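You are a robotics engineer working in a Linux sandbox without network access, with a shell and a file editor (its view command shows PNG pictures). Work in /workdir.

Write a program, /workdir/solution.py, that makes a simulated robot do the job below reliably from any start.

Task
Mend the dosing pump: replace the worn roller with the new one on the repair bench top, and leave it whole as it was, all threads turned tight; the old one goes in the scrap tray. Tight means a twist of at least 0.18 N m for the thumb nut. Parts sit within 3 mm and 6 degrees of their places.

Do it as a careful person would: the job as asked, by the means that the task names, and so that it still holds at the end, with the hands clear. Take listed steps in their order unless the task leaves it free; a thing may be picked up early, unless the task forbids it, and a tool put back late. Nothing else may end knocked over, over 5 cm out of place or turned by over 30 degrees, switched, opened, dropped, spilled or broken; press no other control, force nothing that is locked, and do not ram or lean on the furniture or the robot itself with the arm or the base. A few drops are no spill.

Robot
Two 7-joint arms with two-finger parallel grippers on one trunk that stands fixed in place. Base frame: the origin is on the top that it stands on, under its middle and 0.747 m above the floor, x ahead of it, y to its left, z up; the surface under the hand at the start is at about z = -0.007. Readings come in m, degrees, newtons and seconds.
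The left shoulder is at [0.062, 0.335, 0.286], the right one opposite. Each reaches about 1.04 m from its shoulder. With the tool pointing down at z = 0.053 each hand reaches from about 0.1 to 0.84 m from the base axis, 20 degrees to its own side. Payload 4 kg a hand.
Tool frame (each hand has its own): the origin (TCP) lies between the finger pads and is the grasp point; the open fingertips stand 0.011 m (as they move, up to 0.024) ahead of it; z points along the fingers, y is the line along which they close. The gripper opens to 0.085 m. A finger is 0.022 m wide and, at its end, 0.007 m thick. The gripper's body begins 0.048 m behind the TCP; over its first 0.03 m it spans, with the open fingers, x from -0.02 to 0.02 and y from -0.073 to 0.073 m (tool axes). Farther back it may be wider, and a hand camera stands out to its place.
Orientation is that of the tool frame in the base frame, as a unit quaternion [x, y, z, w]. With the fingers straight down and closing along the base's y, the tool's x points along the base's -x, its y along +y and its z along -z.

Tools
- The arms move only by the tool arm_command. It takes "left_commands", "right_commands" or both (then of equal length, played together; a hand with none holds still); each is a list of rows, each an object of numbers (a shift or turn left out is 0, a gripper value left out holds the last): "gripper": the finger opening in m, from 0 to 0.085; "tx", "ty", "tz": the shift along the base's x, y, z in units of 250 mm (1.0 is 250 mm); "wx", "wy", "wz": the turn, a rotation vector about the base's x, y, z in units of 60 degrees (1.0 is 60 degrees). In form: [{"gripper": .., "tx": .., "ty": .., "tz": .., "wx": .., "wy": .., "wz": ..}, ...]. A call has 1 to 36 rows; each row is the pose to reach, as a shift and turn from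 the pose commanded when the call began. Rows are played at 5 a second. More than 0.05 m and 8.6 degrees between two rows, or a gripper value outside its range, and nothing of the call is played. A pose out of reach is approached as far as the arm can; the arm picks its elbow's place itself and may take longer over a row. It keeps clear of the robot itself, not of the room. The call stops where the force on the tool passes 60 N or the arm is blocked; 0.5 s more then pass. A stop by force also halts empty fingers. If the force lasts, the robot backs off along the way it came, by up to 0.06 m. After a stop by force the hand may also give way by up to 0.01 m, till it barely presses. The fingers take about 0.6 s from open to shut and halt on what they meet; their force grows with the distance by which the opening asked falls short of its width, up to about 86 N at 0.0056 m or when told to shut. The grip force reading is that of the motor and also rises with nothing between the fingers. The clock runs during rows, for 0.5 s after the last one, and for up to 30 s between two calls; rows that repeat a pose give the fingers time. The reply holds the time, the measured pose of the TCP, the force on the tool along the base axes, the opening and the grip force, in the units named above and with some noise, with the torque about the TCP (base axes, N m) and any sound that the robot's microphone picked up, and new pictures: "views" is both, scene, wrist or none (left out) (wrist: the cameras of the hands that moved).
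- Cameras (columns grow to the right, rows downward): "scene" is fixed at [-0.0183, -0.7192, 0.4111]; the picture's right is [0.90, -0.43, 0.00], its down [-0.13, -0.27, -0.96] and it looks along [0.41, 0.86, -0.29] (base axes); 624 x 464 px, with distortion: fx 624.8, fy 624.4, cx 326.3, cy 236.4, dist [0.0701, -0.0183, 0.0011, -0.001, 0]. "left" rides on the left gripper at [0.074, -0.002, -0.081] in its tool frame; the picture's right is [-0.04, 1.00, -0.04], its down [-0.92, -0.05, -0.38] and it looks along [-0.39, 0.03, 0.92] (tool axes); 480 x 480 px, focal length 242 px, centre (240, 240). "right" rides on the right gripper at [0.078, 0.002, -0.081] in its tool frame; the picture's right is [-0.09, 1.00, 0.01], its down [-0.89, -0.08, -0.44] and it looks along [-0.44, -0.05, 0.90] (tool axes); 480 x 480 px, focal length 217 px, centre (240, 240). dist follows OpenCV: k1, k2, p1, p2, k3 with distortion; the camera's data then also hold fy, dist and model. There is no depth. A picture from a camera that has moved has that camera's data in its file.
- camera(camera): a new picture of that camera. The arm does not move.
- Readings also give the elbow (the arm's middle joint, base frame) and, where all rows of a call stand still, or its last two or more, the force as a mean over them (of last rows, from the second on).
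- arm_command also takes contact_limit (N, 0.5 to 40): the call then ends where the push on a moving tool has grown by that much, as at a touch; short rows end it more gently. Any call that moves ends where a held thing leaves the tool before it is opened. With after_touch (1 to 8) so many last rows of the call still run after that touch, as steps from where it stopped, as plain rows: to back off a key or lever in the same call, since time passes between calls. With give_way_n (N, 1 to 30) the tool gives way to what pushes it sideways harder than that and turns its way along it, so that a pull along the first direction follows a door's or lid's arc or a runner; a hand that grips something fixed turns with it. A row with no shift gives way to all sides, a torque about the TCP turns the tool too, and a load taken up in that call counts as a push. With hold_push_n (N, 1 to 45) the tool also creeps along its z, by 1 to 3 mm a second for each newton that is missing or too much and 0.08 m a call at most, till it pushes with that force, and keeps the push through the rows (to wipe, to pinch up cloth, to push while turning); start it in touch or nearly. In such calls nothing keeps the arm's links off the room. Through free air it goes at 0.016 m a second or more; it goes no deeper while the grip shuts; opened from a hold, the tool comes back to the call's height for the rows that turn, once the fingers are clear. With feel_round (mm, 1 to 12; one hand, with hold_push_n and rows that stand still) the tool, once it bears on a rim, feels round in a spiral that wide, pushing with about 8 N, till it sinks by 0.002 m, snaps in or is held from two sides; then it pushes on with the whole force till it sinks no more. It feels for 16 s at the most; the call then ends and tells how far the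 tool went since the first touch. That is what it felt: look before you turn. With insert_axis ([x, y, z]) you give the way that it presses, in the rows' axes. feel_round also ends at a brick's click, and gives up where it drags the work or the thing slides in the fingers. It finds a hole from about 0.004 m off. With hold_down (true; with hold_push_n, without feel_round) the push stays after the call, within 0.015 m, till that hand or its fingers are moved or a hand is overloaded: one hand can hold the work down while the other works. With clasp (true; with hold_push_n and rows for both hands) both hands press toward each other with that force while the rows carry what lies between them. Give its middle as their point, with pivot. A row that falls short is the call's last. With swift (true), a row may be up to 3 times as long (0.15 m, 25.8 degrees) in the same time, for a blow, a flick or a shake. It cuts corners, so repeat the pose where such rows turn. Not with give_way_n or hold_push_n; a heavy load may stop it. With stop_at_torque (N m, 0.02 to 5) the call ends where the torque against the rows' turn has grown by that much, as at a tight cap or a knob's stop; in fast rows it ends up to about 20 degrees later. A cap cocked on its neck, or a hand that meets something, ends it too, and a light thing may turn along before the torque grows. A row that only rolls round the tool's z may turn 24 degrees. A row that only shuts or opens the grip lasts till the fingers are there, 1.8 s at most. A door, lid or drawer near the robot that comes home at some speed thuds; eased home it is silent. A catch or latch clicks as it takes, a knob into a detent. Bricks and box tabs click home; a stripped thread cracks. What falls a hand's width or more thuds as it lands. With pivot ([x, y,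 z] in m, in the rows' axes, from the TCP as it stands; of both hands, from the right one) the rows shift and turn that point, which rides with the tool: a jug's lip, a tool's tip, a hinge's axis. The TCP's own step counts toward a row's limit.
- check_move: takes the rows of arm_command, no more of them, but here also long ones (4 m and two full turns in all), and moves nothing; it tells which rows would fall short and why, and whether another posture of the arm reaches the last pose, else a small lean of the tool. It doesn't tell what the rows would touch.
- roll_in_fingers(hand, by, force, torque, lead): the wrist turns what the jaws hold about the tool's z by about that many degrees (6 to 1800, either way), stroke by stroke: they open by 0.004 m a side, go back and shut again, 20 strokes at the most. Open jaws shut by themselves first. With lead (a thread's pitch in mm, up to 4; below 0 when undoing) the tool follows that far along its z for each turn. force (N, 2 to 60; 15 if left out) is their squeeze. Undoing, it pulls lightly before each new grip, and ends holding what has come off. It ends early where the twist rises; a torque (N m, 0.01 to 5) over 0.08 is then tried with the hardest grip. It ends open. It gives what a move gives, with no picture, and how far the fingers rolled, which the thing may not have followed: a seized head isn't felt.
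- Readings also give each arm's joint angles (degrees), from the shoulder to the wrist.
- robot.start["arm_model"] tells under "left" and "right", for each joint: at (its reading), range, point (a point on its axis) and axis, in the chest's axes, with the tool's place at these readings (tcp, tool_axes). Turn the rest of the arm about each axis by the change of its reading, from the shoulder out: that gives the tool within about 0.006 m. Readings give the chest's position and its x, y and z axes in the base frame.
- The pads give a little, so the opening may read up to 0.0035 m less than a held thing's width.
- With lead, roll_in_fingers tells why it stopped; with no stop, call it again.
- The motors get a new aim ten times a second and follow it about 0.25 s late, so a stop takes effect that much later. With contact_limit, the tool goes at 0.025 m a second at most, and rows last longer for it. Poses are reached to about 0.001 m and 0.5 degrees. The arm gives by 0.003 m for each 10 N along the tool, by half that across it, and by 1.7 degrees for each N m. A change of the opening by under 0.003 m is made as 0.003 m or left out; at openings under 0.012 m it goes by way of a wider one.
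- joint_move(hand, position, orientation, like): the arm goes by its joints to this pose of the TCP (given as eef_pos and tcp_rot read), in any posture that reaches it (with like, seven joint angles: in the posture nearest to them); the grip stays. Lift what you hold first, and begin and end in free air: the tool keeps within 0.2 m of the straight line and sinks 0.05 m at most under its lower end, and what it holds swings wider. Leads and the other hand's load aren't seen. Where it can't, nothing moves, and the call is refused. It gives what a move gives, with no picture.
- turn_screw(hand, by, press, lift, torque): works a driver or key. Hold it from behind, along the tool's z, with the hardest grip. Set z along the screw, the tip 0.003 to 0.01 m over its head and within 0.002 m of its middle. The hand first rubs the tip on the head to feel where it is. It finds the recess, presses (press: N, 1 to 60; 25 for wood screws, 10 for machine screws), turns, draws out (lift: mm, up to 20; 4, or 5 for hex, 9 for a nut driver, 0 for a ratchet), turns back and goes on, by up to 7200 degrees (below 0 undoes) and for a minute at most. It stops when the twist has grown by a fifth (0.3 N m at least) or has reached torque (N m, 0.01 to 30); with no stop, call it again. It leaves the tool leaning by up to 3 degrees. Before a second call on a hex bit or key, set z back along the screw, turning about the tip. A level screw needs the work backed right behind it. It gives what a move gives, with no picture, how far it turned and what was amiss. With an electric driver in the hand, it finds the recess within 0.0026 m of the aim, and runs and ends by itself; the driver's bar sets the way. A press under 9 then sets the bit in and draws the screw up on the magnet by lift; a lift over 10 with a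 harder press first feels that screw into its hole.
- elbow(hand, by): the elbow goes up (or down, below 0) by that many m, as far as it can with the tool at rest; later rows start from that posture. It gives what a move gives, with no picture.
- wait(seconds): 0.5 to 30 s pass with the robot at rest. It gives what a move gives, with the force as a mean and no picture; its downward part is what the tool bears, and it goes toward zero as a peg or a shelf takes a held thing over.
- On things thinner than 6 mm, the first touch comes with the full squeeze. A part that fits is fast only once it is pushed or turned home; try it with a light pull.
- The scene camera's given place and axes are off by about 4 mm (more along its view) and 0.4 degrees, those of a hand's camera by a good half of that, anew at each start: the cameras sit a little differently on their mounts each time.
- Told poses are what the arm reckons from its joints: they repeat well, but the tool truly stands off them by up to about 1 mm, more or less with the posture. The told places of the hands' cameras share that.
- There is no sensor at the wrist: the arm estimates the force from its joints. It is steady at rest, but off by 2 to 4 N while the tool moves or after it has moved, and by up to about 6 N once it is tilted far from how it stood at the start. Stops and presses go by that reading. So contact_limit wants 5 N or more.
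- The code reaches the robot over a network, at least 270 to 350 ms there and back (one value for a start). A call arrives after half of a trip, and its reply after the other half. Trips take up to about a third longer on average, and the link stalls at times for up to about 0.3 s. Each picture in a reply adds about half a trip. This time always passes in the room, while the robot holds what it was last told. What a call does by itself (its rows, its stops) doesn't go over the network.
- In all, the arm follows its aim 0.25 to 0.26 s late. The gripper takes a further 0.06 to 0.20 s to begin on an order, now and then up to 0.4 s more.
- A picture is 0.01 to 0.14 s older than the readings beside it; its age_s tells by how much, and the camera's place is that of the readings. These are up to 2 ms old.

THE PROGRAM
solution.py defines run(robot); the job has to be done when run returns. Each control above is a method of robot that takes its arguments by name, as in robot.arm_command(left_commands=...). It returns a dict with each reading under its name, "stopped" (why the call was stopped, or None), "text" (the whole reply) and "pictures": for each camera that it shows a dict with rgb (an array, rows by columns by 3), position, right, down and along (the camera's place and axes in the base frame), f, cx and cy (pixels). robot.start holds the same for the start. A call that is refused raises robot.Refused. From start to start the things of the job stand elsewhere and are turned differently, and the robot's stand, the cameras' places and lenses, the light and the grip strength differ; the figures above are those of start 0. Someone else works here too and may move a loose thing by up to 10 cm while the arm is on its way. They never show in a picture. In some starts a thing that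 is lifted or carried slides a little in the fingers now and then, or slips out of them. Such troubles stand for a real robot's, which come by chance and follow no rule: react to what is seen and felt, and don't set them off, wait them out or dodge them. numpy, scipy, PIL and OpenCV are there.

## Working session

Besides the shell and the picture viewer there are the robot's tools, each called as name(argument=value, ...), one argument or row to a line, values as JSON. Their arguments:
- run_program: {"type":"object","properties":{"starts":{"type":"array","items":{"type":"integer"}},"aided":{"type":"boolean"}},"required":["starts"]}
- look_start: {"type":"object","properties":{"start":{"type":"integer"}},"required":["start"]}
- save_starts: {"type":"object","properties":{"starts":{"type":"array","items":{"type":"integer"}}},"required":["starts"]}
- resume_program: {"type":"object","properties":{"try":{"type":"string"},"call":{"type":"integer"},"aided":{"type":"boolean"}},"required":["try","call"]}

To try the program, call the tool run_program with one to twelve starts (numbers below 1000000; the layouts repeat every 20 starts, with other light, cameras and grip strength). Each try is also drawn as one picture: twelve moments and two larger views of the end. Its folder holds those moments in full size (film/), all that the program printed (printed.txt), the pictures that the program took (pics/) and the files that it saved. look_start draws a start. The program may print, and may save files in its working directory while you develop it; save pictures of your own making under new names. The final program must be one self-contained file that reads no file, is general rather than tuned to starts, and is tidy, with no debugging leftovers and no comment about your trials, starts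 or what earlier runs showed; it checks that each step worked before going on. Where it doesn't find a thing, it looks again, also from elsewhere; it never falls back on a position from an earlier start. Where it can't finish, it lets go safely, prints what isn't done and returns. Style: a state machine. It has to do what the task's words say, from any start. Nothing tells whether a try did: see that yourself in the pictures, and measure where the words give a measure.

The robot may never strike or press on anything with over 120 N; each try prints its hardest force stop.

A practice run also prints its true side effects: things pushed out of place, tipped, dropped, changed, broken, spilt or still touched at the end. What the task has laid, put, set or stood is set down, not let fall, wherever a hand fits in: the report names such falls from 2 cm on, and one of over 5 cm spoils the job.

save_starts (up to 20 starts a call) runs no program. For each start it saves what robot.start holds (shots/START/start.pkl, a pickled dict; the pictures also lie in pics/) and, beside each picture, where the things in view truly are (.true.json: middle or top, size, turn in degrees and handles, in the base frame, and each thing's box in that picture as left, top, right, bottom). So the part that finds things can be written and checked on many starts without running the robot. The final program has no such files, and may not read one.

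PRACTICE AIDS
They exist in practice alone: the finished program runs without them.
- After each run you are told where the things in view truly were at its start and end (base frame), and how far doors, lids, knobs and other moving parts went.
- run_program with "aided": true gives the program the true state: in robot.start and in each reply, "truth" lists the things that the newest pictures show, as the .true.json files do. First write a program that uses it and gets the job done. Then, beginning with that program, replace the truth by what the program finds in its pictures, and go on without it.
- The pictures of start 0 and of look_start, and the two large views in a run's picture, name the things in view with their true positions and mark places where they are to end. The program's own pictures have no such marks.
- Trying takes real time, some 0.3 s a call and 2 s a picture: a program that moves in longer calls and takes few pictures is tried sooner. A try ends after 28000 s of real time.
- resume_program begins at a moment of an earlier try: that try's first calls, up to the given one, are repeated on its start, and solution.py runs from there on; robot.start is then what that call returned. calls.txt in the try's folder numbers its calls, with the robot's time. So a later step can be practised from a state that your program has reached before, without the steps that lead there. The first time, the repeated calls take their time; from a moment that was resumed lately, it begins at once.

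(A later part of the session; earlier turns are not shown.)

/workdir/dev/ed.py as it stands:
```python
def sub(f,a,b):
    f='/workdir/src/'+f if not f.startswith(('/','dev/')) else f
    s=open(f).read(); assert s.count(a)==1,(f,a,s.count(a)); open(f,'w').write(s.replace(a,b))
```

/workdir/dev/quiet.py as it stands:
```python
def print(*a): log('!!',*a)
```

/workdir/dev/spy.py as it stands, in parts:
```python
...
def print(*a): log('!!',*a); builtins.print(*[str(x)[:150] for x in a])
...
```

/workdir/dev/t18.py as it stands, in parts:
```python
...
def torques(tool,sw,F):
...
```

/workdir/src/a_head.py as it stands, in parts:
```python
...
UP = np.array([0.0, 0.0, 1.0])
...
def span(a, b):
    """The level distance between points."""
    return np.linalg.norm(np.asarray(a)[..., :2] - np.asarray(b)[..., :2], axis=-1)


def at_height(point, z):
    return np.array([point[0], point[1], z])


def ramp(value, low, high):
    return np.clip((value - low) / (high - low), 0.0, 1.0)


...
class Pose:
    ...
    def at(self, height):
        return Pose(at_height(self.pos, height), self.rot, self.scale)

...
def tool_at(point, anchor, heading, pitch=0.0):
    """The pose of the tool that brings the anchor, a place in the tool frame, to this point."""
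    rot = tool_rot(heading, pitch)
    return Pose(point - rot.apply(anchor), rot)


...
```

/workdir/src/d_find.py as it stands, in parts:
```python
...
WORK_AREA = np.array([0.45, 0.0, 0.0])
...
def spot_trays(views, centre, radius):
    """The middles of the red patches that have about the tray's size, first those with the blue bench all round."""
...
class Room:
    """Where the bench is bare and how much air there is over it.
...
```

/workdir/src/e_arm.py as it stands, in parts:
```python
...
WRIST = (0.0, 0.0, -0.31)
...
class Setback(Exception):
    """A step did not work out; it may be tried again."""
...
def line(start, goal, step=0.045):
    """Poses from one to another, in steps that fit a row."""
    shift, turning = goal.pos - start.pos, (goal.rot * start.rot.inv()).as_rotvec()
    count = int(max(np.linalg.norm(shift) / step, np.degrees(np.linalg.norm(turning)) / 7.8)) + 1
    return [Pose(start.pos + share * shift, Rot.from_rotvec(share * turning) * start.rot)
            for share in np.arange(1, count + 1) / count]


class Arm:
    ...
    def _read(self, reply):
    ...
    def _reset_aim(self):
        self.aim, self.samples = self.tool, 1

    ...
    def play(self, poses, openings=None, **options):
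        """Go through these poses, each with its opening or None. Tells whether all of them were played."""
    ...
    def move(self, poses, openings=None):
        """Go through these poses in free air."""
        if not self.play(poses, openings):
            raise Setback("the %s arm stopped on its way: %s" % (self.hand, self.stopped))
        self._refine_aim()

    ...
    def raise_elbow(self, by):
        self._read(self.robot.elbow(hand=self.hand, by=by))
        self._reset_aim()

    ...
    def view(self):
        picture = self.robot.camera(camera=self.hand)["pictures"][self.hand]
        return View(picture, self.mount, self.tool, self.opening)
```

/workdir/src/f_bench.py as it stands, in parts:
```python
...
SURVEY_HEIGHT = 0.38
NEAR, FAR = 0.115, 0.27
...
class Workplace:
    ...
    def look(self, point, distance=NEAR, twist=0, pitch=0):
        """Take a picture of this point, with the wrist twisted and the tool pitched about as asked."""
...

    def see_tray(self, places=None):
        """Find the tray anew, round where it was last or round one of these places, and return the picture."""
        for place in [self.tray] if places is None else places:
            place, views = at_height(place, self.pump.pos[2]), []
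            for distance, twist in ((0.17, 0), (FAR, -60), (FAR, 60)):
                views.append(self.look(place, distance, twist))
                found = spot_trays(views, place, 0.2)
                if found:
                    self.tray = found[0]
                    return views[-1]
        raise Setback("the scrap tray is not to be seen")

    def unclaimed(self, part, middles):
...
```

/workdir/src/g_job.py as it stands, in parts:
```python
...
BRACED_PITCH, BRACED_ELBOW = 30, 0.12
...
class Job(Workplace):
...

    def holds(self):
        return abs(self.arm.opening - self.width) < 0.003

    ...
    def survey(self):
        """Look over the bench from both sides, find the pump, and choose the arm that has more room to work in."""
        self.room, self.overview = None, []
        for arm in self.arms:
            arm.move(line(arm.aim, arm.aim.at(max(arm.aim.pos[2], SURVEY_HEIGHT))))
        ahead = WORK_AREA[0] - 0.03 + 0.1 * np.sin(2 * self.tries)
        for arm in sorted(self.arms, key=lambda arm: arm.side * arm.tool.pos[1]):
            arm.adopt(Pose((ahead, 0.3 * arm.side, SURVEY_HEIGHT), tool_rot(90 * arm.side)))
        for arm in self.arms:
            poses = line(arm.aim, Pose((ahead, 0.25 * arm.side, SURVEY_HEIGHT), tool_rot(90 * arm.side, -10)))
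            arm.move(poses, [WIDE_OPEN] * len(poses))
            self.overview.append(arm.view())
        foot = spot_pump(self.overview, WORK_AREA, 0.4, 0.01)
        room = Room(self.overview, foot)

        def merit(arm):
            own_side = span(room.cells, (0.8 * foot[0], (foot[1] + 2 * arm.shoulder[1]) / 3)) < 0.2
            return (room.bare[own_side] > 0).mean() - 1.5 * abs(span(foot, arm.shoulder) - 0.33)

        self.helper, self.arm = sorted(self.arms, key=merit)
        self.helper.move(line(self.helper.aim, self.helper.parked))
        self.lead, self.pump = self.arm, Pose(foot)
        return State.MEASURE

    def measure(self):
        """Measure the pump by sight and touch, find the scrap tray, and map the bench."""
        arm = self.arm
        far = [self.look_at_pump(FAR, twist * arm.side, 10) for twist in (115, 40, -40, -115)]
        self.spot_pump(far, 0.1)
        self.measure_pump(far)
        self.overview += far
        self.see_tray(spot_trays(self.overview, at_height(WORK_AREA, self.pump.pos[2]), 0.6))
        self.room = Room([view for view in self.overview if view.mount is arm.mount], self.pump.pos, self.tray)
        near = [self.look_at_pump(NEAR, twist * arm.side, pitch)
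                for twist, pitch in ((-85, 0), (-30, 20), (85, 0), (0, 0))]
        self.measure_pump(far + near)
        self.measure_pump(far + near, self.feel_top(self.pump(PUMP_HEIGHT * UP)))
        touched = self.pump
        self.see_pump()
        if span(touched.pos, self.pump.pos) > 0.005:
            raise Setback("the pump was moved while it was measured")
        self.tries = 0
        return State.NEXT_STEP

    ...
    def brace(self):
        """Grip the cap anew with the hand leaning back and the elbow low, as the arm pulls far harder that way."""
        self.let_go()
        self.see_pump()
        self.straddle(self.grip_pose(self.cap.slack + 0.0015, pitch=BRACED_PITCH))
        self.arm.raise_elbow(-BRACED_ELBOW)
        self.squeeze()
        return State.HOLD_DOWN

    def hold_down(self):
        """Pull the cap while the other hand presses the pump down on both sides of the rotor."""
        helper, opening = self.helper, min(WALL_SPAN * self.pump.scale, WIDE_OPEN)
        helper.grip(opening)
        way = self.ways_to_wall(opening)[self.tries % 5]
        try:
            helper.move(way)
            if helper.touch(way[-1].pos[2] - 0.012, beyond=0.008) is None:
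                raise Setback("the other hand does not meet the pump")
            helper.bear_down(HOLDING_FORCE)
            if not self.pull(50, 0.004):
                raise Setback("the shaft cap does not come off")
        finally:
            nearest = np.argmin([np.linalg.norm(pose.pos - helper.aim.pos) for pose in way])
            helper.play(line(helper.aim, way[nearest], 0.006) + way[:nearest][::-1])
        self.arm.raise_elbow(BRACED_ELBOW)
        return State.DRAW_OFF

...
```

```bash
cd /workdir && cat src/e_arm.py; cat src/a_head.py
```

```text
# ----------------------------------------------------------------------------------------------------------------------
# The arms
# ----------------------------------------------------------------------------------------------------------------------

OUT_OF_REACH = "out of reach"
WIDE_OPEN = 0.085
PITCH_RANGE = (-35, 55)
WRIST = (0.0, 0.0, -0.31)
UPPER_ARM, FOREARM = 0.421, 0.314
TRUNK = [Solid(0.07, -0.02, 0.1), Solid(0.035, 0.0, 1.0)] + [Solid(0.055, -0.02, 0.3, (0.062, side * 0.335))
                                                             for side in (1, -1)]


class Setback(Exception):
    """A step did not work out; it may be tried again."""


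def hand_spheres(opening):
    """The gripper, its camera and the wrist as spheres (x, y, z, radius) in the tool frame."""
    half, tip = opening / 2, fingertip(opening)
    spheres = [(x, half + 0.0035, tip - back, 0.004) for x in (-0.007, 0.007) for back in (0.004, 0.014)]
    spheres += [(0, half + 0.006, tip - 0.03, 0.011), (0, half + 0.015, tip - 0.052, 0.018), (0, 0.015, -0.065, 0.022),
                (0, 0.032 + half / 2, -0.065, 0.022), (0, 0.02, -0.105, 0.04), (0.085, 0.02, -0.105, 0.03)]
    return np.array([(x, side * y, z, radius) for x, y, z, radius in spheres for side in (1, -1)]
                    + [(0, 0, z, 0.05) for z in (-0.17, -0.24, -0.31)])


def line(start, goal, step=0.045):
    """Poses from one to another, in steps that fit a row."""
    shift, turning = goal.pos - start.pos, (goal.rot * start.rot.inv()).as_rotvec()
    count = int(max(np.linalg.norm(shift) / step, np.degrees(np.linalg.norm(turning)) / 7.8)) + 1
    return [Pose(start.pos + share * shift, Rot.from_rotvec(share * turning) * start.rot)
            for share in np.arange(1, count + 1) / count]


class Arm:
    """One arm. Its tool is the pose that it reads; its aim is the pose that it was last told, from which rows count."""

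    def __init__(self, robot, hand):
        self.robot, self.hand = robot, hand
        self.side = 1 if hand == "left" else -1
        self.shoulder = np.array([0.062, 0.335 * self.side, 0.286])
        self.parked = Pose((0.2, 0.65 * self.side, 0.4), tool_rot(150 * self.side))
        self.mount = np.zeros(6)
        self.heard = ""
        self._read(robot.start)
        self._reset_aim()

    def _read(self, reply):
        self.tool = Pose(reply[self.hand + "_eef_pos"], Rot.from_quat(reply[self.hand + "_tcp_rot"]))
        self.opening, self.joints = reply[self.hand + "_gripper_width"], reply[self.hand + "_joint angles"]
        self.elbow, self.force = np.array(reply[self.hand + "_elbow"]), np.array(reply[self.hand + "_force"])
        self.push = self.force[2]
        text = reply.get("text", "")
        self.stopped = reply.get("stopped") or (OUT_OF_REACH if OUT_OF_REACH in text else "")
        self.heard += "".join(row for row in text.splitlines() if "heard" in row)

    def _reset_aim(self):
        self.aim, self.samples = self.tool, 1

    def _refine_aim(self):
        """In free air the tool scatters round the aim, so the mean of its readings tells the aim."""
        shift, turning = self.tool.pos - self.aim.pos, (self.tool.rot * self.aim.rot.inv()).as_rotvec()
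        self.samples = min(self.samples + 1, 8)
        if np.linalg.norm(shift) > 0.003 or np.linalg.norm(turning) > 0.03:
            self.samples = 1
        self.aim = Pose(self.aim.pos + shift / self.samples, Rot.from_rotvec(turning / self.samples) * self.aim.rot)

    def outward(self, point):
        return bearing(point - self.shoulder)

    def strain(self, place):
        """How far this place on the bench lies outside the ring in which the arm works at ease."""
        return max(abs(span(place, self.shoulder) - 0.51) - 0.26, 0.0)

    def posture(self, wrist):
        """The upper arm's lean and the elbow's bend that bring the wrist to this place, with the elbow straight up."""
        across, rise = span(wrist, self.shoulder), wrist[2] - self.shoulder[2]
        cosine = (across ** 2 + rise ** 2 - UPPER_ARM ** 2 - FOREARM ** 2) / (2 * UPPER_ARM * FOREARM)
        elbow = np.arccos(np.clip(cosine, -1, 1))
        lean = np.arctan2(across, rise) - np.arctan2(FOREARM * np.sin(elbow), UPPER_ARM + FOREARM * np.cos(elbow))
        return np.degrees(lean), np.degrees(elbow)

    def overreach(self, tool):
        """By how much the hand would be too near the shoulder, too far from it, or bent too far against the forearm."""
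        wrist = tool(WRIST)
        stretch, slope = np.linalg.norm(wrist - self.shoulder), np.radians(sum(self.posture(wrist)))
        forearm = np.sin(slope) * unit(self.outward(wrist)) + np.cos(slope) * UP
        return max(stretch - 0.71, 0.28 - stretch, 0.2 - span([wrist, tool.pos], self.shoulder).min(),
                   (wrist - tool.pos) @ forearm - 0.1, 0.0)

    def eased(self, tool):
        """This pose with as much of its pitch as the arm can manage there."""
        tools = [Pose(tool.pos, tool_rot(tool.yaw, pitch)) for pitch in np.linspace(tool_pitch(tool), 0, 8)]
        return min(tools, key=lambda other: max(self.overreach(other), 0.012))

    def play(self, poses, openings=None, **options):
        """Go through these poses, each with its opening or None. Tells whether all of them were played."""
        rows = list(zip(poses, openings or [None] * len(poses)))
        for first in range(0, len(rows), 36):
            commands = []
            for pose, opening in rows[first:first + 36]:
                shift, turning = pose.pos - self.aim.pos, (pose.rot * self.aim.rot.inv()).as_rotvec(degrees=True)
                command = dict(zip(("tx", "ty", "tz", "wx", "wy", "wz"), np.r_[shift / 0.25, turning / 60].tolist()))
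                commands.append(command if opening is None else {**command, "gripper": float(opening)})
            self._read(self.robot.arm_command(**{self.hand + "_commands": commands}, **options))
            if self.stopped or "hold_push_n" in options:
                self._reset_aim()
                return False
            self.aim = pose
        return True

    def move(self, poses, openings=None):
        """Go through these poses in free air."""
        if not self.play(poses, openings):
            raise Setback("the %s arm stopped on its way: %s" % (self.hand, self.stopped))
        self._refine_aim()

    def grip(self, opening):
        self.play([self.aim], [opening])

    def feel(self, height, step=0.02, limit=6):
        """Go straight up or down to this height unless the tool meets something. Tells whether it did."""
        start, samples = self.aim, self.samples
        if self.play(line(start, start.at(height), step), contact_limit=limit):
            return False
        if "the row's line" in self.stopped:
            self.aim, self.samples = start.at(self.tool.pos[2]), samples
        return True

    def touch(self, height, beyond=0.005):
        """Go down to a touch that is expected at this height. Tells how far over it the touch came, or None."""
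        early = self.aim.pos[2] > height + 0.008 and self.feel(height + 0.006)
        return self.tool.pos[2] - height if early or self.feel(height - beyond, step=0.0012) else None

    def bear_down(self, force):
        """Press straight down with this force on what the tool touches, through the give of the arm."""
        wanted = self.force + force * UP
        for _ in range(6):
            self.play(line(self.aim, Pose(self.aim.pos + 0.00025 * (self.force - wanted), self.aim.rot), 0.003))

    def wrench(self, by, **options):
        """Turn the grip slowly while pushing down, so that the work does not turn along. Tells why it stopped."""
        self.play(line(self.aim, self.aim.raised(-0.011), 0.003))
        self.play([self.aim.turned(angle) for angle in np.linspace(0, by, 2 + int(abs(by) / 2))[1:]], **options)
        stopped = self.stopped
        self.play(line(self.aim, self.aim.at(self.tool.pos[2]), 0.003))
        return stopped

    def wound_up(self):
        """Whether the elbow has swung far aside or the arm is rolled far over, although the tool points down."""
        aside = (self.elbow - self.shoulder) @ unit(self.outward(self.tool.pos) + 90)
        rolled = max(abs(self.joints[2]), abs(self.joints[4]))
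        return abs(tool_pitch(self.tool)) < 2 and (rolled > 80 or abs(aside) > 0.18)

    def adopt(self, tool):
        """Go by the joints to this pose with the fingers down, in the posture with the elbow straight up."""
        (lean, elbow), outward = self.posture(tool(WRIST)), self.outward(tool.pos)
        like = [-self.side * outward, lean, 0, elbow, 0, 180 - lean - elbow, -self.side * wrap(tool.yaw - outward)]
        self._read(self.robot.joint_move(hand=self.hand, position=tool.pos.tolist(), like=np.array(like).tolist(),
                                         orientation=tool.rot.as_quat().tolist()))
        self._reset_aim()

    def raise_elbow(self, by):
        self._read(self.robot.elbow(hand=self.hand, by=by))
        self._reset_aim()

    def roll(self, **options):
        self._read(self.robot.roll_in_fingers(hand=self.hand, **options))
        self._reset_aim()

    def view(self):
        picture = self.robot.camera(camera=self.hand)["pictures"][self.hand]
        return View(picture, self.mount, self.tool, self.opening)


"""Mend the dosing pump: swap the worn roller for the new one and put the pump together again.

One arm does the work, guided by its hand camera and by touch; the other holds the pump down where need be. Lengths are
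in m and angles in degrees. The sizes of the pump and its parts are those of a pump of scale 1; its place, height, turn
and scale are measured before the work begins.
"""
from copy import copy
from enum import Enum, auto
from itertools import product

import cv2
import numpy as np
from scipy import ndimage
from scipy.optimize import least_squares
from scipy.spatial.transform import Rotation as Rot


# ----------------------------------------------------------------------------------------------------------------------
# Geometry
# ----------------------------------------------------------------------------------------------------------------------

UP = np.array([0.0, 0.0, 1.0])
FLIP = Rot.from_euler("x", 180, degrees=True)


def wrap(angle, period=360.0):
    return (angle + period / 2) % period - period / 2


def unit(angle):
    """The level unit vector with this bearing."""
    return np.array([np.cos(np.radians(angle)), np.sin(np.radians(angle)), 0.0])


def bearing(vector):
    return float(np.degrees(np.arctan2(vector[1], vector[0])))


def span(a, b):
    """The level distance between points."""
    return np.linalg.norm(np.asarray(a)[..., :2] - np.asarray(b)[..., :2], axis=-1)


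def at_height(point, z):
    return np.array([point[0], point[1], z])


def ramp(value, low, high):
    return np.clip((value - low) / (high - low), 0.0, 1.0)


def turn(yaw):
    return Rot.from_euler("z", yaw, degrees=True)


def grid(centre, radius, step):
    """Points on a level square round the centre, as rows by columns by 3."""
    ticks = np.arange(-radius, radius + step / 2, step)
    x, y = np.meshgrid(ticks, ticks, indexing="ij")
    return np.stack([x, y, 0 * x], axis=-1) + centre


class Pose:
    """Place, orientation and scale of a thing; its origin is the middle of its foot."""

    def __init__(self, pos, rot=None, scale=1.0):
        self.pos = np.array(pos, float)
        self.rot = Rot.identity() if rot is None else rot
        self.scale = scale
        self.axes = self.rot.as_matrix()

    def __call__(self, points):
        return self.pos + self.scale * np.asarray(points) @ self.axes.T

    def __mul__(self, inner):
        return Pose(self(inner.pos), self.rot * inner.rot, self.scale * inner.scale)

    def inverse(self):
        return Pose(-self.pos @ self.axes / self.scale, self.rot.inv(), 1 / self.scale)

    def at(self, height):
        return Pose(at_height(self.pos, height), self.rot, self.scale)

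    def raised(self, by):
        return self.at(self.pos[2] + by)

    def turned(self, by):
        return Pose(self.pos, turn(by) * self.rot, self.scale)

    @property
    def axis(self):
        return self.axes[:, 2]

    @property
    def yaw(self):
        return bearing(self.axes[:, 0])

    @property
    def tilt(self):
        return float(np.degrees(np.arccos(np.clip(self.axis[2], -1, 1))))


class Solid:
    """An upright cylinder at a, or the hull of two equal ones at a and b."""

    def __init__(self, radius, low, high, a=(0.0, 0.0), b=None):
        self.radius, self.low, self.high = radius, low, high
        self.a = np.array(a[:2], float)
        self.b = self.a if b is None else np.array(b[:2], float)
        angles = np.linspace(0, 2 * np.pi, 72 if radius > 0.03 else 28, endpoint=False)
        ring = radius * np.c_[np.cos(angles), np.sin(angles), 0 * angles]
        ends = [self.a] if b is None else [self.a, self.b]
        self.corners = np.vstack([ring + at_height(end, z) for end in ends for z in (low, high)])

    def distance(self, points):
        line = self.b - self.a
        share = np.clip((points[..., :2] - self.a) @ line / max(line @ line, 1e-12), 0, 1)
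        aside = span(points, self.a + share[..., None] * line) - self.radius
        above = np.maximum(points[..., 2] - self.high, self.low - points[..., 2])
        return np.hypot(np.maximum(aside, 0), np.maximum(above, 0)) + np.minimum(np.maximum(aside, above), 0)


def distance_to(things, points):
    """The distance from each point to the nearest of these things, each a pose with its solids."""
    local = [(pose.scale, pose.inverse()(points), solids) for pose, solids in things]
    return np.min([scale * solid.distance(places) for scale, places, solids in local for solid in solids], axis=0)


def tool_rot(heading, pitch=0.0):
    """Fingers down and the hand camera toward the heading; pitch leans the fingertips toward the heading."""
    return Rot.from_euler("ZXY", [heading, 180.0, pitch], degrees=True)


def tool_pitch(tool):
    return float(np.degrees(np.arcsin(tool.axes[2, 0])))


def tool_at(point, anchor, heading, pitch=0.0):
    """The pose of the tool that brings the anchor, a place in the tool frame, to this point."""
    rot = tool_rot(heading, pitch)
    return Pose(point - rot.apply(anchor), rot)


def fingertip(opening):
    """How far the fingertips stand ahead of the TCP at this opening."""
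    link = 0.0571
    return 0.0245 - link + np.sqrt(link ** 2 - (opening / 2 - 0.005) ** 2)
```

```bash
cd /workdir && cat f.sh sn.sh && ls runs/036_start78 && grep -n -A40 '# BRACE' runs/036_start78/log.txt | head -70 | cut -c1-330
```

```text
#!/bin/bash
sed -E 's/ q[-0-9,]+ e/ e/; s/stopped in row/ST/; s/\((left|right) hand\)//; s/; the commanded.*//; s/ t[0-9]+ \[/ [/; s/ T-?0\.[0-9]+//' | cut -c1-${W:-170}
#!/bin/bash
for r in "$@"; do echo "== $r adopt $(grep -c adopt runs/$r/log.txt) $(grep '^#' runs/$r/log.txt | tail -1)"; grep -E "^!!|Error|stopped|out of reach|thud|crack" runs/$r/log.txt | grep -v "tighten" | cut -c1-150 | head -${N:-14}; done
calls.txt
film
film.png
log.txt
pics
printed.txt
solution.py
states.pkl
views.pkl
186:# BRACE shaft cap call 145 real 826
187-  146 grip<let_go<brace 1 t556 [501.6 1.7 132.2] h37.2 p-0 w30.0 g0 F[-2 2 1] T0.09 q57,46,37,79,-28,65,22 e10 
188-  147 let_go<brace 3 t558 [501.6 1.9 157.6] h37.2 p-0 w30.0 g0 F[-2 2 1] T0.00 q57,44,38,77,-27,68,20 e10 
189-  148 travel<look 4 t560 [465.5 -25.4 185.4] h37.7 p-0 w85.1 g0 F[-1 2 0] T-0.01 q61,37,40,86,-25,67,22 e10 
190-  149 PIC right
191- = pump [501.6 1.8 -8.0] y-15.39 s1.0476 [0.0 0.0 0.0] [1.5 -1.5 1.9] | true [500.0 0.0] y-15.0 t0 z[-0.007, 0.115]
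192-  150 travel<straddle 7 t563 [492.3 -5.7 156.0] h37.3 p30 w31.8 g0 F[-1 1 1] T-0.36 q52,26,21,115,-46,14,44 e5 
193-  151 feel<straddle<brace 2 t565 [492.2 -5.8 130.2] h37.4 p30 w31.8 g0 F[-1 -1 1] T0.07 q46,29,12,116,-50,8,49 e3 
194-  152 raise_elbow<brace 0 t568 [492.2 -5.6 130.7] h37.3 p30 w31.8 g0 F[-0 1 3] T0.19 q84,52,78,117,-91,53,77 e24 
195-  153 grip<squeeze<brace 1 t570 [492.0 -5.5 131.0] h37.4 p30 w17.0 g96 F[-1 1 2] T0.28 q84,52,78,117,-91,53,77 e24 
196-# HOLD_DOWN shaft cap call 153 real 836
197-  154 grip<hold_down 1 t571 [199.6 650.0 400.3] h149.9 p0 w73.3 g0 F[2 2 0] T0.08 q-30,5,41,86,-3,91,-79 e-2 
198-  155 hold_down 35 t581 [506.0 18.3 99.4] h74.5 p-40 w73.3 g0 F[0 3 1] T0.24 q12,47,-2,92,-50,55,-53 e12 
199-  156 feel<touch<hold_down 1 t582 [506.3 19.1 94.7] h74.5 p-40 w73.3 g0 F[0 2 1] T0.17 q12,47,-2,92,-50,54,-52 e12 
200-  157 feel<touch<hold_down 12 t585 [506.6 18.7 87.9] h74.0 p-40 w73.3 g0 F[-0 1 1] T0.19 q12,48,-2,93,-51,53,-51 e12 TOUCH10
201-  158 bear_down<hold_down 4 t586 [508.6 17.9 86.9] h73.6 p-40 w74.0 g6 F[-1 2 18] T0.20 q12,48,-2,93,-51,53,-51 e13 
202-  159 bear_down<hold_down 3 t588 [508.8 17.7 86.8] h73.6 p-40 w74.7 g11 F[-4 4 29] T0.17 q12,48,-2,92,-51,53,-50 e13 
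203-  160 bear_down<hold_down 2 t589 [508.9 17.7 86.7] h73.6 p-41 w74.7 g13 F[-3 2 35] T0.23 q12,48,-3,92,-51,53,-50 e13 
204-  161 bear_down<hold_down 1 t590 [509.0 17.6 86.6] h73.5 p-41 w74.7 g14 F[-3 4 41] T0.16 q12,49,-3,92,-51,53,-50 e13 
205-  162 bear_down<hold_down 1 t591 [509.0 17.6 86.6] h73.4 p-41 w74.7 g14 F[-2 3 42] T0.20 q11,49,-3,92,-51,53,-50 e13 
206-  163 bear_down<hold_down 1 t592 [509.0 17.6 86.6] h73.4 p-41 w74.7 g15 F[-1 2 43] T0.17 q11,49,-3,92,-51,53,-50 e13 
207-  164 pull<hold_down 2 t594 [492.1 -5.4 131.0] h37.3 p30 w17.0 g97 F[1 0 -6] T0.23 q84,52,77,117,-91,53,76 e24 
208-  165 pull<hold_down 2 t596 [491.4 -6.0 136.1] h37.3 p30 w17.0 g97 F[-2 1 2] T0.07 q84,51,78,117,-90,53,76 e24  heard: pop
209-  166 hold_down 36 t597 [505.6 19.6 85.9] h74.1 p-40 w73.6 g0 F[1 1 1] T0.10 q12,48,-2,93,-50,53,-51 e13 stopped in row 5 (left hand): the held thing left the tool; the commanded pose is now the measured one
210-  167 raise_elbow<hold_down 0 t600 [491.7 -6.0 136.1] h37.3 p30 w17.0 g97 F[-3 2 -0] T-0.09 q57,30,29,116,-68,16,65 e7 
211-# DRAW_OFF shaft cap call 167 real 931
212-  168 feel<draw_off 5 t603 [492.5 -5.4 145.1] h37.3 p30 w17.0 g97 F[-3 -0 0] T0.01 q60,29,32,116,-65,18,61 e8 
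213-  169 feel<draw_off 4 t604 [492.1 -5.0 155.9] h37.4 p30 w17.0 g97 F[-0 -1 -1] T0.21 q62,28,34,115,-62,19,58 e8 
214-# SET_DOWN shaft cap call 169 real 945
215-  170 travel<lay 11 t608 [638.5 -143.9 41.1] h18.5 p30 w17.0 g96 F[-3 -1 -0] T0.07 q17,45,-1,105,-54,-0,56 e-1 
216-  171 feel<touch<lay 1 t610 [638.5 -143.8 24.3] h18.6 p30 w17.0 g97 F[-1 -1 3] T-0.02 q14,48,-6,105,-53,-4,56 e-3 
217-  172 feel<touch<lay 16 t612 [638.9 -143.2 19.4] h18.6 p30 w17.0 g96 F[-1 1 4] T-0.12 q13,48,-7,105,-52,-5,56 e-3 TOUCH8
218-  173 grip<let_go<lay 1 t613 [638.8 -143.1 19.3] h18.6 p30 w30.0 g0 F[-0 1 3] T-0.12 q13,48,-7,105,-52,-5,56 e-3 
219-  174 let_go<lay 3 t615 [638.8 -143.0 44.2] h18.5 p30 w30.0 g0 F[0 2 -0] T-0.29 q17,45,-1,105,-54,-0,55 e-1 
220-  175 travel<look 8 t618 [607.8 -154.1 127.0] h18.4 p0 w85.1 g0 F[-1 2 1] T0.15 q36,48,35,74,-28,66,20 e9 
221-  176 PIC right
222- = part shaft cap True ASTRAY [650.0 -139.8 -8.1] y-34.4 t0 ax18 | true [649.0 -140.0] y-32.0 t0 z[-0.007, 0.008]
223-# NEXT_STEP shaft cap call 176 real 987
224-# GRIP_ON_PUMP rotor plate call 176 real 987
225-  177 travel<look 9 t621 [465.1 -25.5 185.6] h37.5 p0 w85.1 g0 F[-1 0 -0] T0.15 q58,35,34,86,-21,65,18 e8 
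226-  178 PIC right
```

```bash
cd /workdir && cat src/d_find.py; cat dev/t18.py; cat dev/tw.py dev/x.py
```

```text
# ----------------------------------------------------------------------------------------------------------------------
# Finding things
# ----------------------------------------------------------------------------------------------------------------------

WORK_AREA = np.array([0.45, 0.0, 0.0])


def ring(radius, count):
    return radius * np.array([unit(angle) for angle in np.arange(count) * 360 / count])


def peak(points, score):
    return points[np.unravel_index(np.argmax(score), score.shape)]


def spot_pump(views, centre, radius, step):
    """The foot of the pump, as the place where the views agree best on its green deck."""
    places = grid(centre, radius, step)
    deck = places[..., None, :] + DECK[0].high * UP
    inside = mean_seen(views, "green", deck + ring(0.063, 16), doubt=0.7)
    outside = mean_seen(views, "green", deck + ring(0.088, 16), doubt=0.7)
    return peak(places, (inside ** 2).mean(axis=-1) - 0.7 * outside.mean(axis=-1))


def spot_pump_yaw(views, pump):
    """The turn of the pump, from the two pale tube ends that stand out over its deck."""
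    def score(yaw):
        pose = Pose(pump.pos, turn(yaw), pump.scale)
        ends = np.array([[(x, tube.a[1], tube.low) for x in (0.072, 0.076, 0.08)] for tube in TUBE_ENDS])
        left, middle, right = (mean_seen(views, "warm shade", pose(ends + (0, y, 0))) for y in (0.009, 0, -0.009))
        return (middle - np.maximum(left, right)).mean(axis=1).min()

    return max(np.arange(-180.0, 180.0, 2.0), key=score)


def spot_trays(views, centre, radius):
    """The middles of the red patches that have about the tray's size, first those with the blue bench all round."""
    step = 0.005
    places = grid(centre, radius, step)
    red = mean_seen(views, "red", places + 0.02 * UP, doubt=0.3) > 0.5
    labels, count = ndimage.label(ndimage.binary_opening(ndimage.binary_fill_holes(red), iterations=3))
    patches = [places[labels == label + 1] for label in range(count)]
    middles = [patch.mean(axis=0) for patch in patches if 0.004 < len(patch) * step ** 2 < 0.03]
    return sorted(middles, key=lambda middle: np.median(mean_seen(views, "warm shade", middle + ring(0.09, 36))))


def blob_score(views, kind, scale, middles):
    """From 0 to 1, how well a part of this kind stands out from its surroundings at each of these places."""
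    total, count = 0.0, 0.5
    for view in views:
        rays = middles - view.position
        across = np.cross(rays, view.axes[:, 0])
        axes = np.stack([across, np.cross(rays, across)], axis=1)
        pixels = view.project(middles)[:, None]
        sizes = view.project(middles[:, None] + 0.01 * scale * axes / np.linalg.norm(axes, axis=2, keepdims=True))
        inner, outer = (view.sample(kind.shade, pixels + ring(radius / 0.01, count)[:, :2] @ (sizes - pixels))
                        for radius, count in ((kind.core, 8), (kind.halo, 12)))
        fall = np.sort(inner)[:, :4].mean(axis=1) - np.sort(outer)[:, -3]
        shown = view.shows(pixels[:, 0])
        total, count = total + shown * np.maximum(fall, 0) / (np.abs(fall) + kind.contrast), count + shown
    return total / count


def centred(kind, scale, middle, rot):
    """The pose of a part with its middle at this point."""
    return Pose(middle - scale * rot.apply(kind.middle), rot, scale)


def lowest(kind, pose):
    return pose(kind.corners)[:, 2].min()


def fit_part(views, kind, guess, screens=(), height_doubt=0.0005, tilt_doubt=0.01):
    """The pose of a part near this guess, and the share of its outline that was seen."""
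    def scene(values):
        rot = Rot.from_rotvec(values[3:], degrees=True) * guess.rot
        return [*screens, (centred(kind, guess.scale, values[:3], rot), kind.solids, kind.shade)], None

    spread = (0.005, 0.005, height_doubt, tilt_doubt, tilt_doubt, 10.0 if kind.lobes or 1 < guess.tilt < 179 else 0.01)
    values, (support,) = fit_outlines(views, scene, (*guess(kind.middle), 0, 0, 0), spread, (6, 3, 2), kind.contrast)
    return scene(values)[0][-1][0], support


def flipped(kind, pose):
    return centred(kind, pose.scale, pose(kind.middle), pose.rot * FLIP)


def cap_way_up(views, pose):
    """The cap's outline fits either way round. Its foot is the end in which the dark mouth of the bore shows."""
    def facing(view, way):
        ray = view.position - way(CAP.middle)
        return way.axis @ ray / np.linalg.norm(ray)

    view, way = max(((view, way) for view in views for way in (pose, flipped(CAP, pose))), key=lambda v: facing(*v))
    mouth, rim = (np.median(view.seen(CAP.shade, way(ring(r, 12) + CAP.height * UP))[0]) for r in (0.0015, 0.0062))
    return flipped(CAP, way) if mouth < 0.75 * rim else way


def lobe_yaw(views, kind, pose):
    """The turn at which the part's lobes show most clearly."""
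    def strength(yaw):
        turned = Pose(pose.pos, turn(yaw), pose.scale)
        return outline_strength(views, turned, kind.lobes, kind.shade, [(turned, kind.solids[:1])])

    return max(range(-60, 60, 2), key=strength)


def bench_mask(view, pump):
    """The smooth regions of a picture that join up with the bench top round the pump and have its hue."""
    smooth = np.log(cv2.GaussianBlur(view.rgb, (0, 0), 1.0) + 20)
    slope = np.hypot(*np.gradient(smooth, axis=(0, 1))).max(axis=-1)
    labels, _ = ndimage.label(ndimage.binary_erosion((slope < 0.03) & (view.map("open") > 0)))
    seeds = view.project(pump + np.vstack([ring(0.13, 200), ring(0.16, 100)]))
    hits = ndimage.map_coordinates(labels, seeds[:, ::-1].T, order=0)
    votes = np.bincount(hits[hits > 0], minlength=1)
    warmth = smooth[..., 0] - smooth[..., 2]
    bench = np.isin(labels, np.flatnonzero(votes > max(0.2 * votes.max(), 10)))
    return (bench & (warmth < np.median(warmth[labels == np.argmax(votes)]) + 0.2)).astype(np.float32)


class Room:
    """Where the bench is bare and how much air there is over it.

    What hides the bench, but for the pump and the tray, is taken to rise steeply away from the pump.
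    """

    STEP = 0.01
    TALLEST = 0.32

    def __init__(self, views, pump, tray=None):
        self.cells = grid(at_height(WORK_AREA, pump[2]), 0.65, self.STEP)
        for view in views:
            view.maps["bench"] = bench_mask(view, pump)
        bare = mean_seen(views, "bench", self.cells) > 0.2
        self.bare = ndimage.distance_transform_edt(bare) * self.STEP
        hidden = ~bare & (span(self.cells, pump) > 0.125) & (tray is None or span(self.cells, tray) > 0.095)
        hidden = ndimage.binary_opening(hidden, iterations=2).astype(float)
        inward = (pump - self.cells) / (span(self.cells, pump)[..., None] + 1e-9)
        behind = [self._look_up(hidden, self.cells + k * self.STEP * inward) > 0.5 for k in range(17)]
        heights = np.minimum(1.9 * self.STEP * np.cumprod(behind, axis=0).sum(axis=0), self.TALLEST)
        self.air = ndimage.distance_transform_edt(np.arange(0, 0.5, self.STEP) >= heights[..., None]) * self.STEP

    def _look_up(self, table, points):
        index = (points - self.cells[0, 0])[..., :table.ndim] / self.STEP
        return ndimage.map_coordinates(table, np.moveaxis(index, -1, 0), order=1, mode="nearest")

    def avoid(self, place):
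        self.bare = np.minimum(self.bare, span(self.cells, place))

    def bare_radius(self, points):
        return self._look_up(self.bare, points)

    def by_bench(self, points):
        return self._look_up(ndimage.maximum_filter(self.bare, 7), points) > 0.01

    def air_radius(self, points):
        return self._look_up(self.air, points)


exec(open('/workdir/dev/dv.py').read())
S=np.array([0,0,0.286])
def torques(tool,sw,F):
    W=tool(WRIST);d=W-S;L=np.linalg.norm(d);u=d/L;a=(0.421**2+L*L-0.314**2)/(2*L);h=np.sqrt(0.421**2-a*a)
    side=np.cross(UP,u);side/=np.linalg.norm(side);up=np.cross(u,side)
    E=S+a*u+h*(np.cos(np.radians(sw))*up+np.sin(np.radians(sw))*side)
    ua=(E-S)/0.421;fo=(W-E)/0.314;z=tool.axis;n=lambda v:v/np.linalg.norm(v)
    M=[(1.16,S+0.1*ua),(1.16,S+0.328*ua),(0.93,E+0.075*fo),(0.68,E+0.272*fo),(0.68,W+0.045*z),(0.5,W+0.135*z),(1.0,W+0.22*z)]
    tip=tool((0,0,0.02))
    def t(P,ax,k): return abs(n(ax)@(sum(np.cross(p-P,-9.81*m*UP) for m,p in M[k:])+np.cross(tip-P,F)))
    return np.array([t(S,np.cross(UP,ua),0),t(S,ua,0),t(E,np.cross(ua,fo),2),t(W,fo,4),t(W,np.cross(fo,z),4)]),E
if __name__=='__main__':
  print(torques(Pose((0.552,0,0.127),tool_rot(0)),14,np.array([-2,0,-26]))[0],torques(Pose((0.585,0,0.126),tool_rot(0)),17,np.array([5,4,-24]))[0],torques(Pose((0.535,0,0.126),tool_rot(0)),11,np.array([7,4,-34]))[0],torques(Pose((0.474,0,0.128),tool_rot(0)),8,np.array([5,4,-40]))[0])
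  for r in (0.5,0.59):
    for p in (0,15,25,35,45):
        row=[]
        for sw in (0,30,45,60,75):
            tool=tool_at(np.array([r,0,0.11]),(0,0,0.02),0,p)
            Fs=[f for f in range(80) if torques(tool,sw,-f*UP)[0][:3].max()<37.5]
            T,E=torques(tool,sw,-42*UP)
            row.append('F%2d w%.0f,%.0f e%.2f,%.2f'%(max(Fs),T[3],T[4],E[1],E[2]))
        print(r,p,' | '.join(row))
def tweak(job,spy): job.unsnap=lambda:State.BRACE
def tweak(job,spy):
    nxt=job.next_step
    job.next_step=lambda:State.END if job.cap.place is Place.BENCH or (job.tries>1 and job.part is job.cap) else nxt()
```

```bash
cd /workdir && sed -n 1,32p runs/036_start85/log.txt | cut -c1-220; grep -n -A24 '# BRACE' runs/036_start76/log.txt | head -40 | ./f.sh
```

```text
# SURVEY  call 0 real 0
  1 survey 1 t1 [425.7 173.2 381.3] h179.9 p0 w85.1 g0 F[-0 0 1] T-0.06 q-1,14,-32,79,7,89,150 e4 
  2 survey 1 t2 [431.3 -159.4 380.1] h180.0 p-0 w85.1 g0 F[-1 -0 1] T0.10 q-6,17,-44,77,12,90,144 e-6 
  3 adopt<survey 0 t15 [420.3 -299.6 380.1] h-89.7 p0 w85.1 g0 F[0 1 0] T-0.08 q4,7,-1,86,0,88,-95 e-0 
  4 adopt<survey 0 t28 [419.6 300.5 379.9] h90.2 p-0 w85.1 g0 F[0 1 -0] T-0.04 q6,6,2,86,-0,87,-94 e-0 
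  5 survey 2 t30 [420.1 249.7 380.2] h89.7 p-10 w85.1 g0 F[0 -1 -0] T0.00 q6,6,2,87,-10,86,-93 e1 
  6 PIC left
  7 survey 2 t32 [419.9 -250.2 380.1] h-90.3 p-10 w85.1 g0 F[0 0 -2] T0.06 q2,6,-2,87,-10,86,-93 e-1 
  8 PIC right
  9 survey 11 t36 [201.3 -649.8 400.1] h-150.0 p-0 w85.1 g0 F[1 -1 -0] T0.04 q-34,5,36,85,-3,91,-80 e2 
# MEASURE  call 9 real 19
  10 travel<look 13 t40 [507.0 -35.5 332.5] h69.4 p10 w85.1 g0 F[-1 -1 2] T-0.02 q42,43,-5,39,12,102,-113 e-1 
  11 PIC left
  12 travel<look 11 t43 [450.6 35.1 333.2] h9.0 p10 w85.1 g0 F[-0 0 2] T-0.10 q30,21,-18,78,15,77,-58 e2 
  13 PIC left
  14 travel<look 15 t48 [510.7 136.0 333.5] h-71.0 p10 w85.1 g0 F[-0 -0 0] T-0.07 q-5,24,-36,77,7,76,42 e8 
  15 PIC left
  16 travel<look 11 t52 [599.7 119.1 332.5] h-130.6 p10 w85.1 g0 F[-0 -0 1] T-0.07 q4,48,-43,37,22,104,99 e9 
  17 PIC left
 = pump [537.5 56.2 -4.2] y-167.15 s1.0783 [0.8 -0.6 0.6] [-2.8 -0.8 2.4] | true [537.0 57.0] y-167.0 t0 z[-0.001, 0.124]
  18 travel<look 17 t56 [674.3 104.9 330.3] h-41.2 p2 w85.1 g0 F[-0 0 -0] T0.01 q19,61,-21,2,20,115,21 e1  left hand out of reach, approached as far as the arm can: row 14 (row 14: joint 4, 6 at it
  19 travel<look<see_tray 2 t57 [673.9 105.0 330.8] h-41.3 p2 w85.1 g0 F[-1 0 0] T-0.01 q20,61,-21,1,20,116,21 e1  left hand out of reach, approached as far as the arm can: row 1 (row 1: joint 4, 6 at its 
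  20 adopt<travel<look<see_tray 0 t62 [423.8 123.2 380.5] h-30.5 p0 w85.1 g0 F[1 0 1] T-0.01 q29,14,-0,76,0,89,1 e0 
  21 travel<look 12 t65 [662.3 100.3 328.8] h-21.2 p-0 w85.1 g0 F[0 -1 2] T0.03 q21,60,2,2,-2,118,0 e0  left hand out of reach, approached as far as the arm can: row 11 (row 11: joint 4, 6 at it
!! MEASURE: the left arm stopped on its way: out of reach
# SURVEY  call 21 real 37
  22 survey 2 t67 [660.2 100.4 335.9] h-21.2 p0 w85.1 g0 F[-0 -0 0] T0.05 q21,60,2,1,-2,118,0 e0  left hand out of reach, approached as far as the arm can: row 1 (row 1: joint 4, 6 at its 
!! SURVEY: the left arm stopped on its way: out of reach
# SURVEY  call 22 real 38
  23 survey 1 t68 [660.2 100.4 336.0] h-21.2 p0 w85.1 g0 F[-0 -0 0] T0.06 q21,60,2,1,-2,118,0 e0  left hand out of reach, approached as far as the arm can: row 1 (row 1: joint 4, 6 at its 
!! SURVEY: the left arm stopped on its way: out of reach
# SURVEY  call 23 real 39
186:# BRACE shaft cap call 145 real 886
187-  146 grip<let_go<brace 1 [417.5 -97.9 121.8] h33.9 p-0 w28.4 g0 F[-0 0 2] e7 
188-  147 let_go<brace 3 [417.8 -97.9 147.9] h33.9 p-0 w28.7 g0 F[1 0 1] e7 
189-  148 travel<look 4 [379.9 -123.0 178.3] h33.8 p0 w85.3 g0 F[2 1 2] e5 
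190-  149 PIC right
191- = pump [417.4 -98.1 -9.9] y15.51 s0.9726 [0.0 0.0 0.0] [-0.1 -2.0 1.3] | true [418.0 -100.0] y16.0 t0 z[-0.009, 0.104]
192-  150 travel<straddle 7 [407.5 -104.9 145.5] h33.7 p30 w30.7 g0 F[0 1 2] e-1 
193-  151 feel<straddle<brace 2 [407.3 -104.8 120.3] h33.7 p30 w30.7 g0 F[2 0 3] e-4 
194-  152 raise_elbow<brace 0 [407.4 -105.1 120.1] h33.7 p30 w30.4 g0 F[1 2 2] e-25 
195-  153 grip<squeeze<brace 1 [407.2 -105.1 120.1] h33.7 p30 w15.9 g92 F[2 2 2] e-25 
196-# HOLD_DOWN shaft cap call 153 real 896
197-  154 grip<hold_down 1 [199.4 649.9 400.0] h149.9 p-0 w68.4 g0 F[-1 0 1] e-2 
198-  155 hold_down 36 [456.0 -57.9 133.8] h45.2 p-40 w68.4 g0 F[0 -0 1] e13 
199-  156 hold_down 3 [429.3 -85.2 93.3] h45.2 p-40 w68.4 g0 F[1 0 -0] e14 
200-  157 feel<touch<hold_down 1 [429.5 -85.1 87.9] h45.2 p-40 w68.4 g0 F[1 -0 -0] e14 
201-  158 feel<touch<hold_down 12 [429.6 -85.2 81.7] h45.3 p-40 w68.4 g0 F[-0 1 1] e14 TOUCH10
202-  159 bear_down<hold_down 4 [429.8 -85.6 81.2] h45.3 p-40 w68.7 g6 F[-1 4 19] e14 
203-  160 bear_down<hold_down 3 [430.0 -85.7 81.0] h45.4 p-41 w69.3 g9 F[-3 5 29] e14 
204-  161 bear_down<hold_down 2 [428.9 -85.3 80.2] h45.9 p-40 w68.4 g9 F[-2 3 36] e14 
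205-  162 bear_down<hold_down 1 [428.8 -85.2 80.2] h45.8 p-40 w68.7 g10 F[-2 4 39] e14 
206-  163 bear_down<hold_down 1 [428.8 -85.1 80.1] h45.9 p-40 w68.7 g11 F[-2 3 42] e14 
207-  164 bear_down<hold_down 1 [428.4 -84.9 80.1] h45.8 p-40 w68.7 g12 F[-2 3 42] e14 
208-  165 pull<hold_down 2 [407.3 -105.1 120.1] h33.7 p30 w15.9 g92 F[2 3 -7] e-25 
209-  166 pull<hold_down 2 [407.4 -105.0 120.1] h33.6 p30 w15.9 g92 F[0 3 -18] e-25 
210-  167 pull<hold_down 2 [407.6 -105.0 120.2] h33.8 p29 w15.9 g91 F[-0 2 -28] e-25 
```

```bash
cd /workdir && cat dev/ed.py && cat > /tmp/e1.py <<'EOF'
exec(open('/workdir/dev/ed.py').read())
sub('e_arm.py','''    def grip(self, opening):
''','''    def retrace(self, way):
        """Go back along this way to its beginning, from wherever on it the tool is or is stopped."""
        for _ in range(4):
            nearest = np.argmin([np.linalg.norm(pose.pos - self.aim.pos) for pose in way])
            if self.play(line(self.aim, way[nearest], 0.006) + way[:nearest][::-1]):
                return
        raise Setback("the %s arm stopped on its way back: %s" % (self.hand, self.stopped))

    def grip(self, opening):
''')
sub('e_arm.py','''        self._read(self.robot.elbow(hand=self.hand, by=by))
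        self._reset_aim()
''','''        if abs(by) > 0.02:
            self._read(self.robot.elbow(hand=self.hand, by=float(by)))
            self._reset_aim()
''')
sub('g_job.py','''            nearest = np.argmin([np.linalg.norm(pose.pos - helper.aim.pos) for pose in way])
            helper.play(line(helper.aim, way[nearest], 0.006) + way[:nearest][::-1])
        self.arm.raise_elbow(BRACED_ELBOW)
''','''            helper.retrace(way)
        self.arm.raise_elbow(BRACED_ELBOW * self.stretch)
''')
sub('g_job.py','''        """Grip the cap anew with the hand leaning back and the elbow low, as the arm pulls far harder that way."""
''','''        """Grip the cap anew with the hand leaning back and the elbow low: a stretched arm pulls far harder that way."""
''')
sub('g_job.py','''pitch=BRACED_PITCH))
        self.arm.raise_elbow(-BRACED_ELBOW)
''','''pitch=BRACED_PITCH * self.stretch))
        self.arm.raise_elbow(-BRACED_ELBOW * self.stretch)
''')
sub('g_job.py','''    def holds(self):
''','''    @property
    def stretch(self):
        """From 0 to 1, how far the arm has to reach out for the pump."""
        return ramp(span(self.pump.pos, self.arm.shoulder), 0.35, 0.5)

    def holds(self):
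''')
sub('g_job.py','''        self.see_tray(spot_trays(self.overview, at_height(WORK_AREA, self.pump.pos[2]), 0.6))
        self.room = Room([view for view in self.overview if view.mount is arm.mount], self.pump.pos, self.tray)
''','''        self.map_bench()
''')
sub('g_job.py','''            arm.move(line(arm.aim, arm.aim.at(max(arm.aim.pos[2], SURVEY_HEIGHT))))
''','''            arm.play(line(arm.aim, arm.aim.at(max(arm.aim.pos[2], SURVEY_HEIGHT))))
''')
sub('f_bench.py','''    def see_tray(self, places=None):
        """Find the tray anew, round where it was last or round one of these places, and return the picture."""
        for place in [self.tray] if places is None else places:
            place, views = at_height(place, self.pump.pos[2]), []
            for distance, twist in ((0.17, 0), (FAR, -60), (FAR, 60)):
                views.append(self.look(place, distance, twist))
                found = spot_trays(views, place, 0.2)
                if found:
                    self.tray = found[0]
                    return views[-1]
        raise Setback("the scrap tray is not to be seen")
''','''    def see_tray(self):
        """Find the tray anew, as it may have been moved, and return the picture."""
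        views = []
        for distance, twist in ((0.17, 0), (FAR, -60), (FAR, 60)):
            views.append(self.look(self.tray, distance, twist))
            found = spot_trays(views, at_height(self.tray, self.pump.pos[2]), 0.2)
            if found:
                self.tray = found[0]
                return views[-1]
        raise Setback("the scrap tray is not to be seen")

    def map_bench(self):
        """Map the bench, with the first red patch as the tray that looks like it from near by as well."""
        views = [view for view in self.overview if view.mount is self.arm.mount]
        for place in spot_trays(self.overview, at_height(WORK_AREA, self.pump.pos[2]), 0.6):
            self.tray, self.room = place, Room(views, self.pump.pos, place)
            with suppress(Setback):
                self.see_tray()
                return
        raise Setback("the scrap tray is not to be seen")
''')
sub('a_head.py','''from copy import copy
''','''from contextlib import suppress
from copy import copy
''')
EOF
python3 /tmp/e1.py; cat > /tmp/t.py <<'EOF'
exec(open('/workdir/dev/t18.py').read().split("if __name__")[0])
for r in (0.3,0.35,0.38,0.41,0.44,0.47,0.5,0.55,0.6):
    s=ramp(r,0.35,0.5);tool=tool_at(np.array([r,0,0.11]),(0,0,0.02),0,30*s)
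    E0=torques(tool,0,0*UP)[1][2]
    sw=min(range(0,90),key=lambda w:abs(E0-torques(tool,w,0*UP)[1][2]-0.12*s))
    print(r,round(s,2),sw,max(f for f in range(120) if torques(tool,sw,-f*UP)[0][:3].max()<36), np.linalg.norm(tool(WRIST)-S).round(3))
EOF
python3 /tmp/t.py; python3 build.py dev/quiet.py dev/tw.py dev/x.py 036_start80:138; grep -n '^# .*shaft cap' runs/036_start{80,83,84,78,76}/log.txt | awk -F: '{print $1,$3}' | grep -E "NEXT_STEP|GRIP" | awk '!s[$1]++'; cat build.py; grep -n "tweak" dev/spy.py
```

```text
def sub(f,a,b):
    f='/workdir/src/'+f if not f.startswith(('/','dev/')) else f
    s=open(f).read(); assert s.count(a)==1,(f,a,s.count(a)); open(f,'w').write(s.replace(a,b))
0.3 0.0 0 83 0.337
0.35 0.0 0 65 0.382
0.38 0.2 24 79 0.378
0.41 0.4 34 82 0.372
0.44 0.6 42 79 0.365
0.47 0.8 48 73 0.358
0.5 1.0 54 67 0.353
0.55 1.0 55 52 0.4
0.6 1.0 56 41 0.449
runs/036_start80/log.txt # GRIP_ON_PUMP shaft cap call 140 real 881
runs/036_start83/log.txt # GRIP_ON_PUMP shaft cap call 140 real 1125
runs/036_start84/log.txt # GRIP_ON_PUMP shaft cap call 141 real 905
runs/036_start78/log.txt # GRIP_ON_PUMP shaft cap call 140 real 818
runs/036_start76/log.txt # GRIP_ON_PUMP shaft cap call 140 real 879
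"""build.py [final] [tweak.py] [run:call]"""
import sys,glob,pickle,zlib,base64
src=''.join(open(f).read() for f in sorted(glob.glob('/workdir/src/*.py')))
if 'final' not in sys.argv:
    src+=open('/workdir/dev/spy.py').read()
    for a in sys.argv[1:]:
        if a.endswith('.py'): src+=open(a).read()
        else:
            run,n=a.split(':');f=open(f'/workdir/runs/{run}/states.pkl','rb')
            while True:
                d=pickle.load(f)
                if d['n']==int(n):break
            src+='SAVED=%r\n'%base64.b64encode(zlib.compress(pickle.dumps(d))).decode()
open('/workdir/solution.py','w').write(src);compile(src,'s','exec');print(src.count('\n'),'lines')
74:def tweak(job,spy): pass
78:    tweak(job,spy)Traceback (most recent call last):
  File "/workdir/build.py", line 11, in <module>
    d=pickle.load(f)
EOFError: Ran out of input
```

```bash
cd /workdir && grep -n "retrace\|stretch\b\|map_bench\|suppress" src/*.py | cut -c1-150 && python3 build.py dev/quiet.py dev/tw.py dev/x.py 036_start80:140
```

```text
src/a_head.py:7:from contextlib import suppress
src/e_arm.py:87:        stretch, slope = np.linalg.norm(wrist - self.shoulder), np.radians(sum(self.posture(wrist)))
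src/e_arm.py:89:        return max(stretch - 0.71, 0.28 - stretch, 0.2 - span([wrist, tool.pos], self.shoulder).min(),
src/e_arm.py:119:    def retrace(self, way):
src/f_bench.py:261:    def map_bench(self):
src/f_bench.py:266:            with suppress(Setback):
src/g_job.py:91:    def stretch(self):
src/g_job.py:202:        self.map_bench()
src/g_job.py:277:        self.straddle(self.grip_pose(self.cap.slack + 0.0015, pitch=BRACED_PITCH * self.stretch))
src/g_job.py:278:        self.arm.raise_elbow(-BRACED_ELBOW * self.stretch)
src/g_job.py:295:            helper.retrace(way)
src/g_job.py:296:        self.arm.raise_elbow(BRACED_ELBOW * self.stretch)
1766 lines
```

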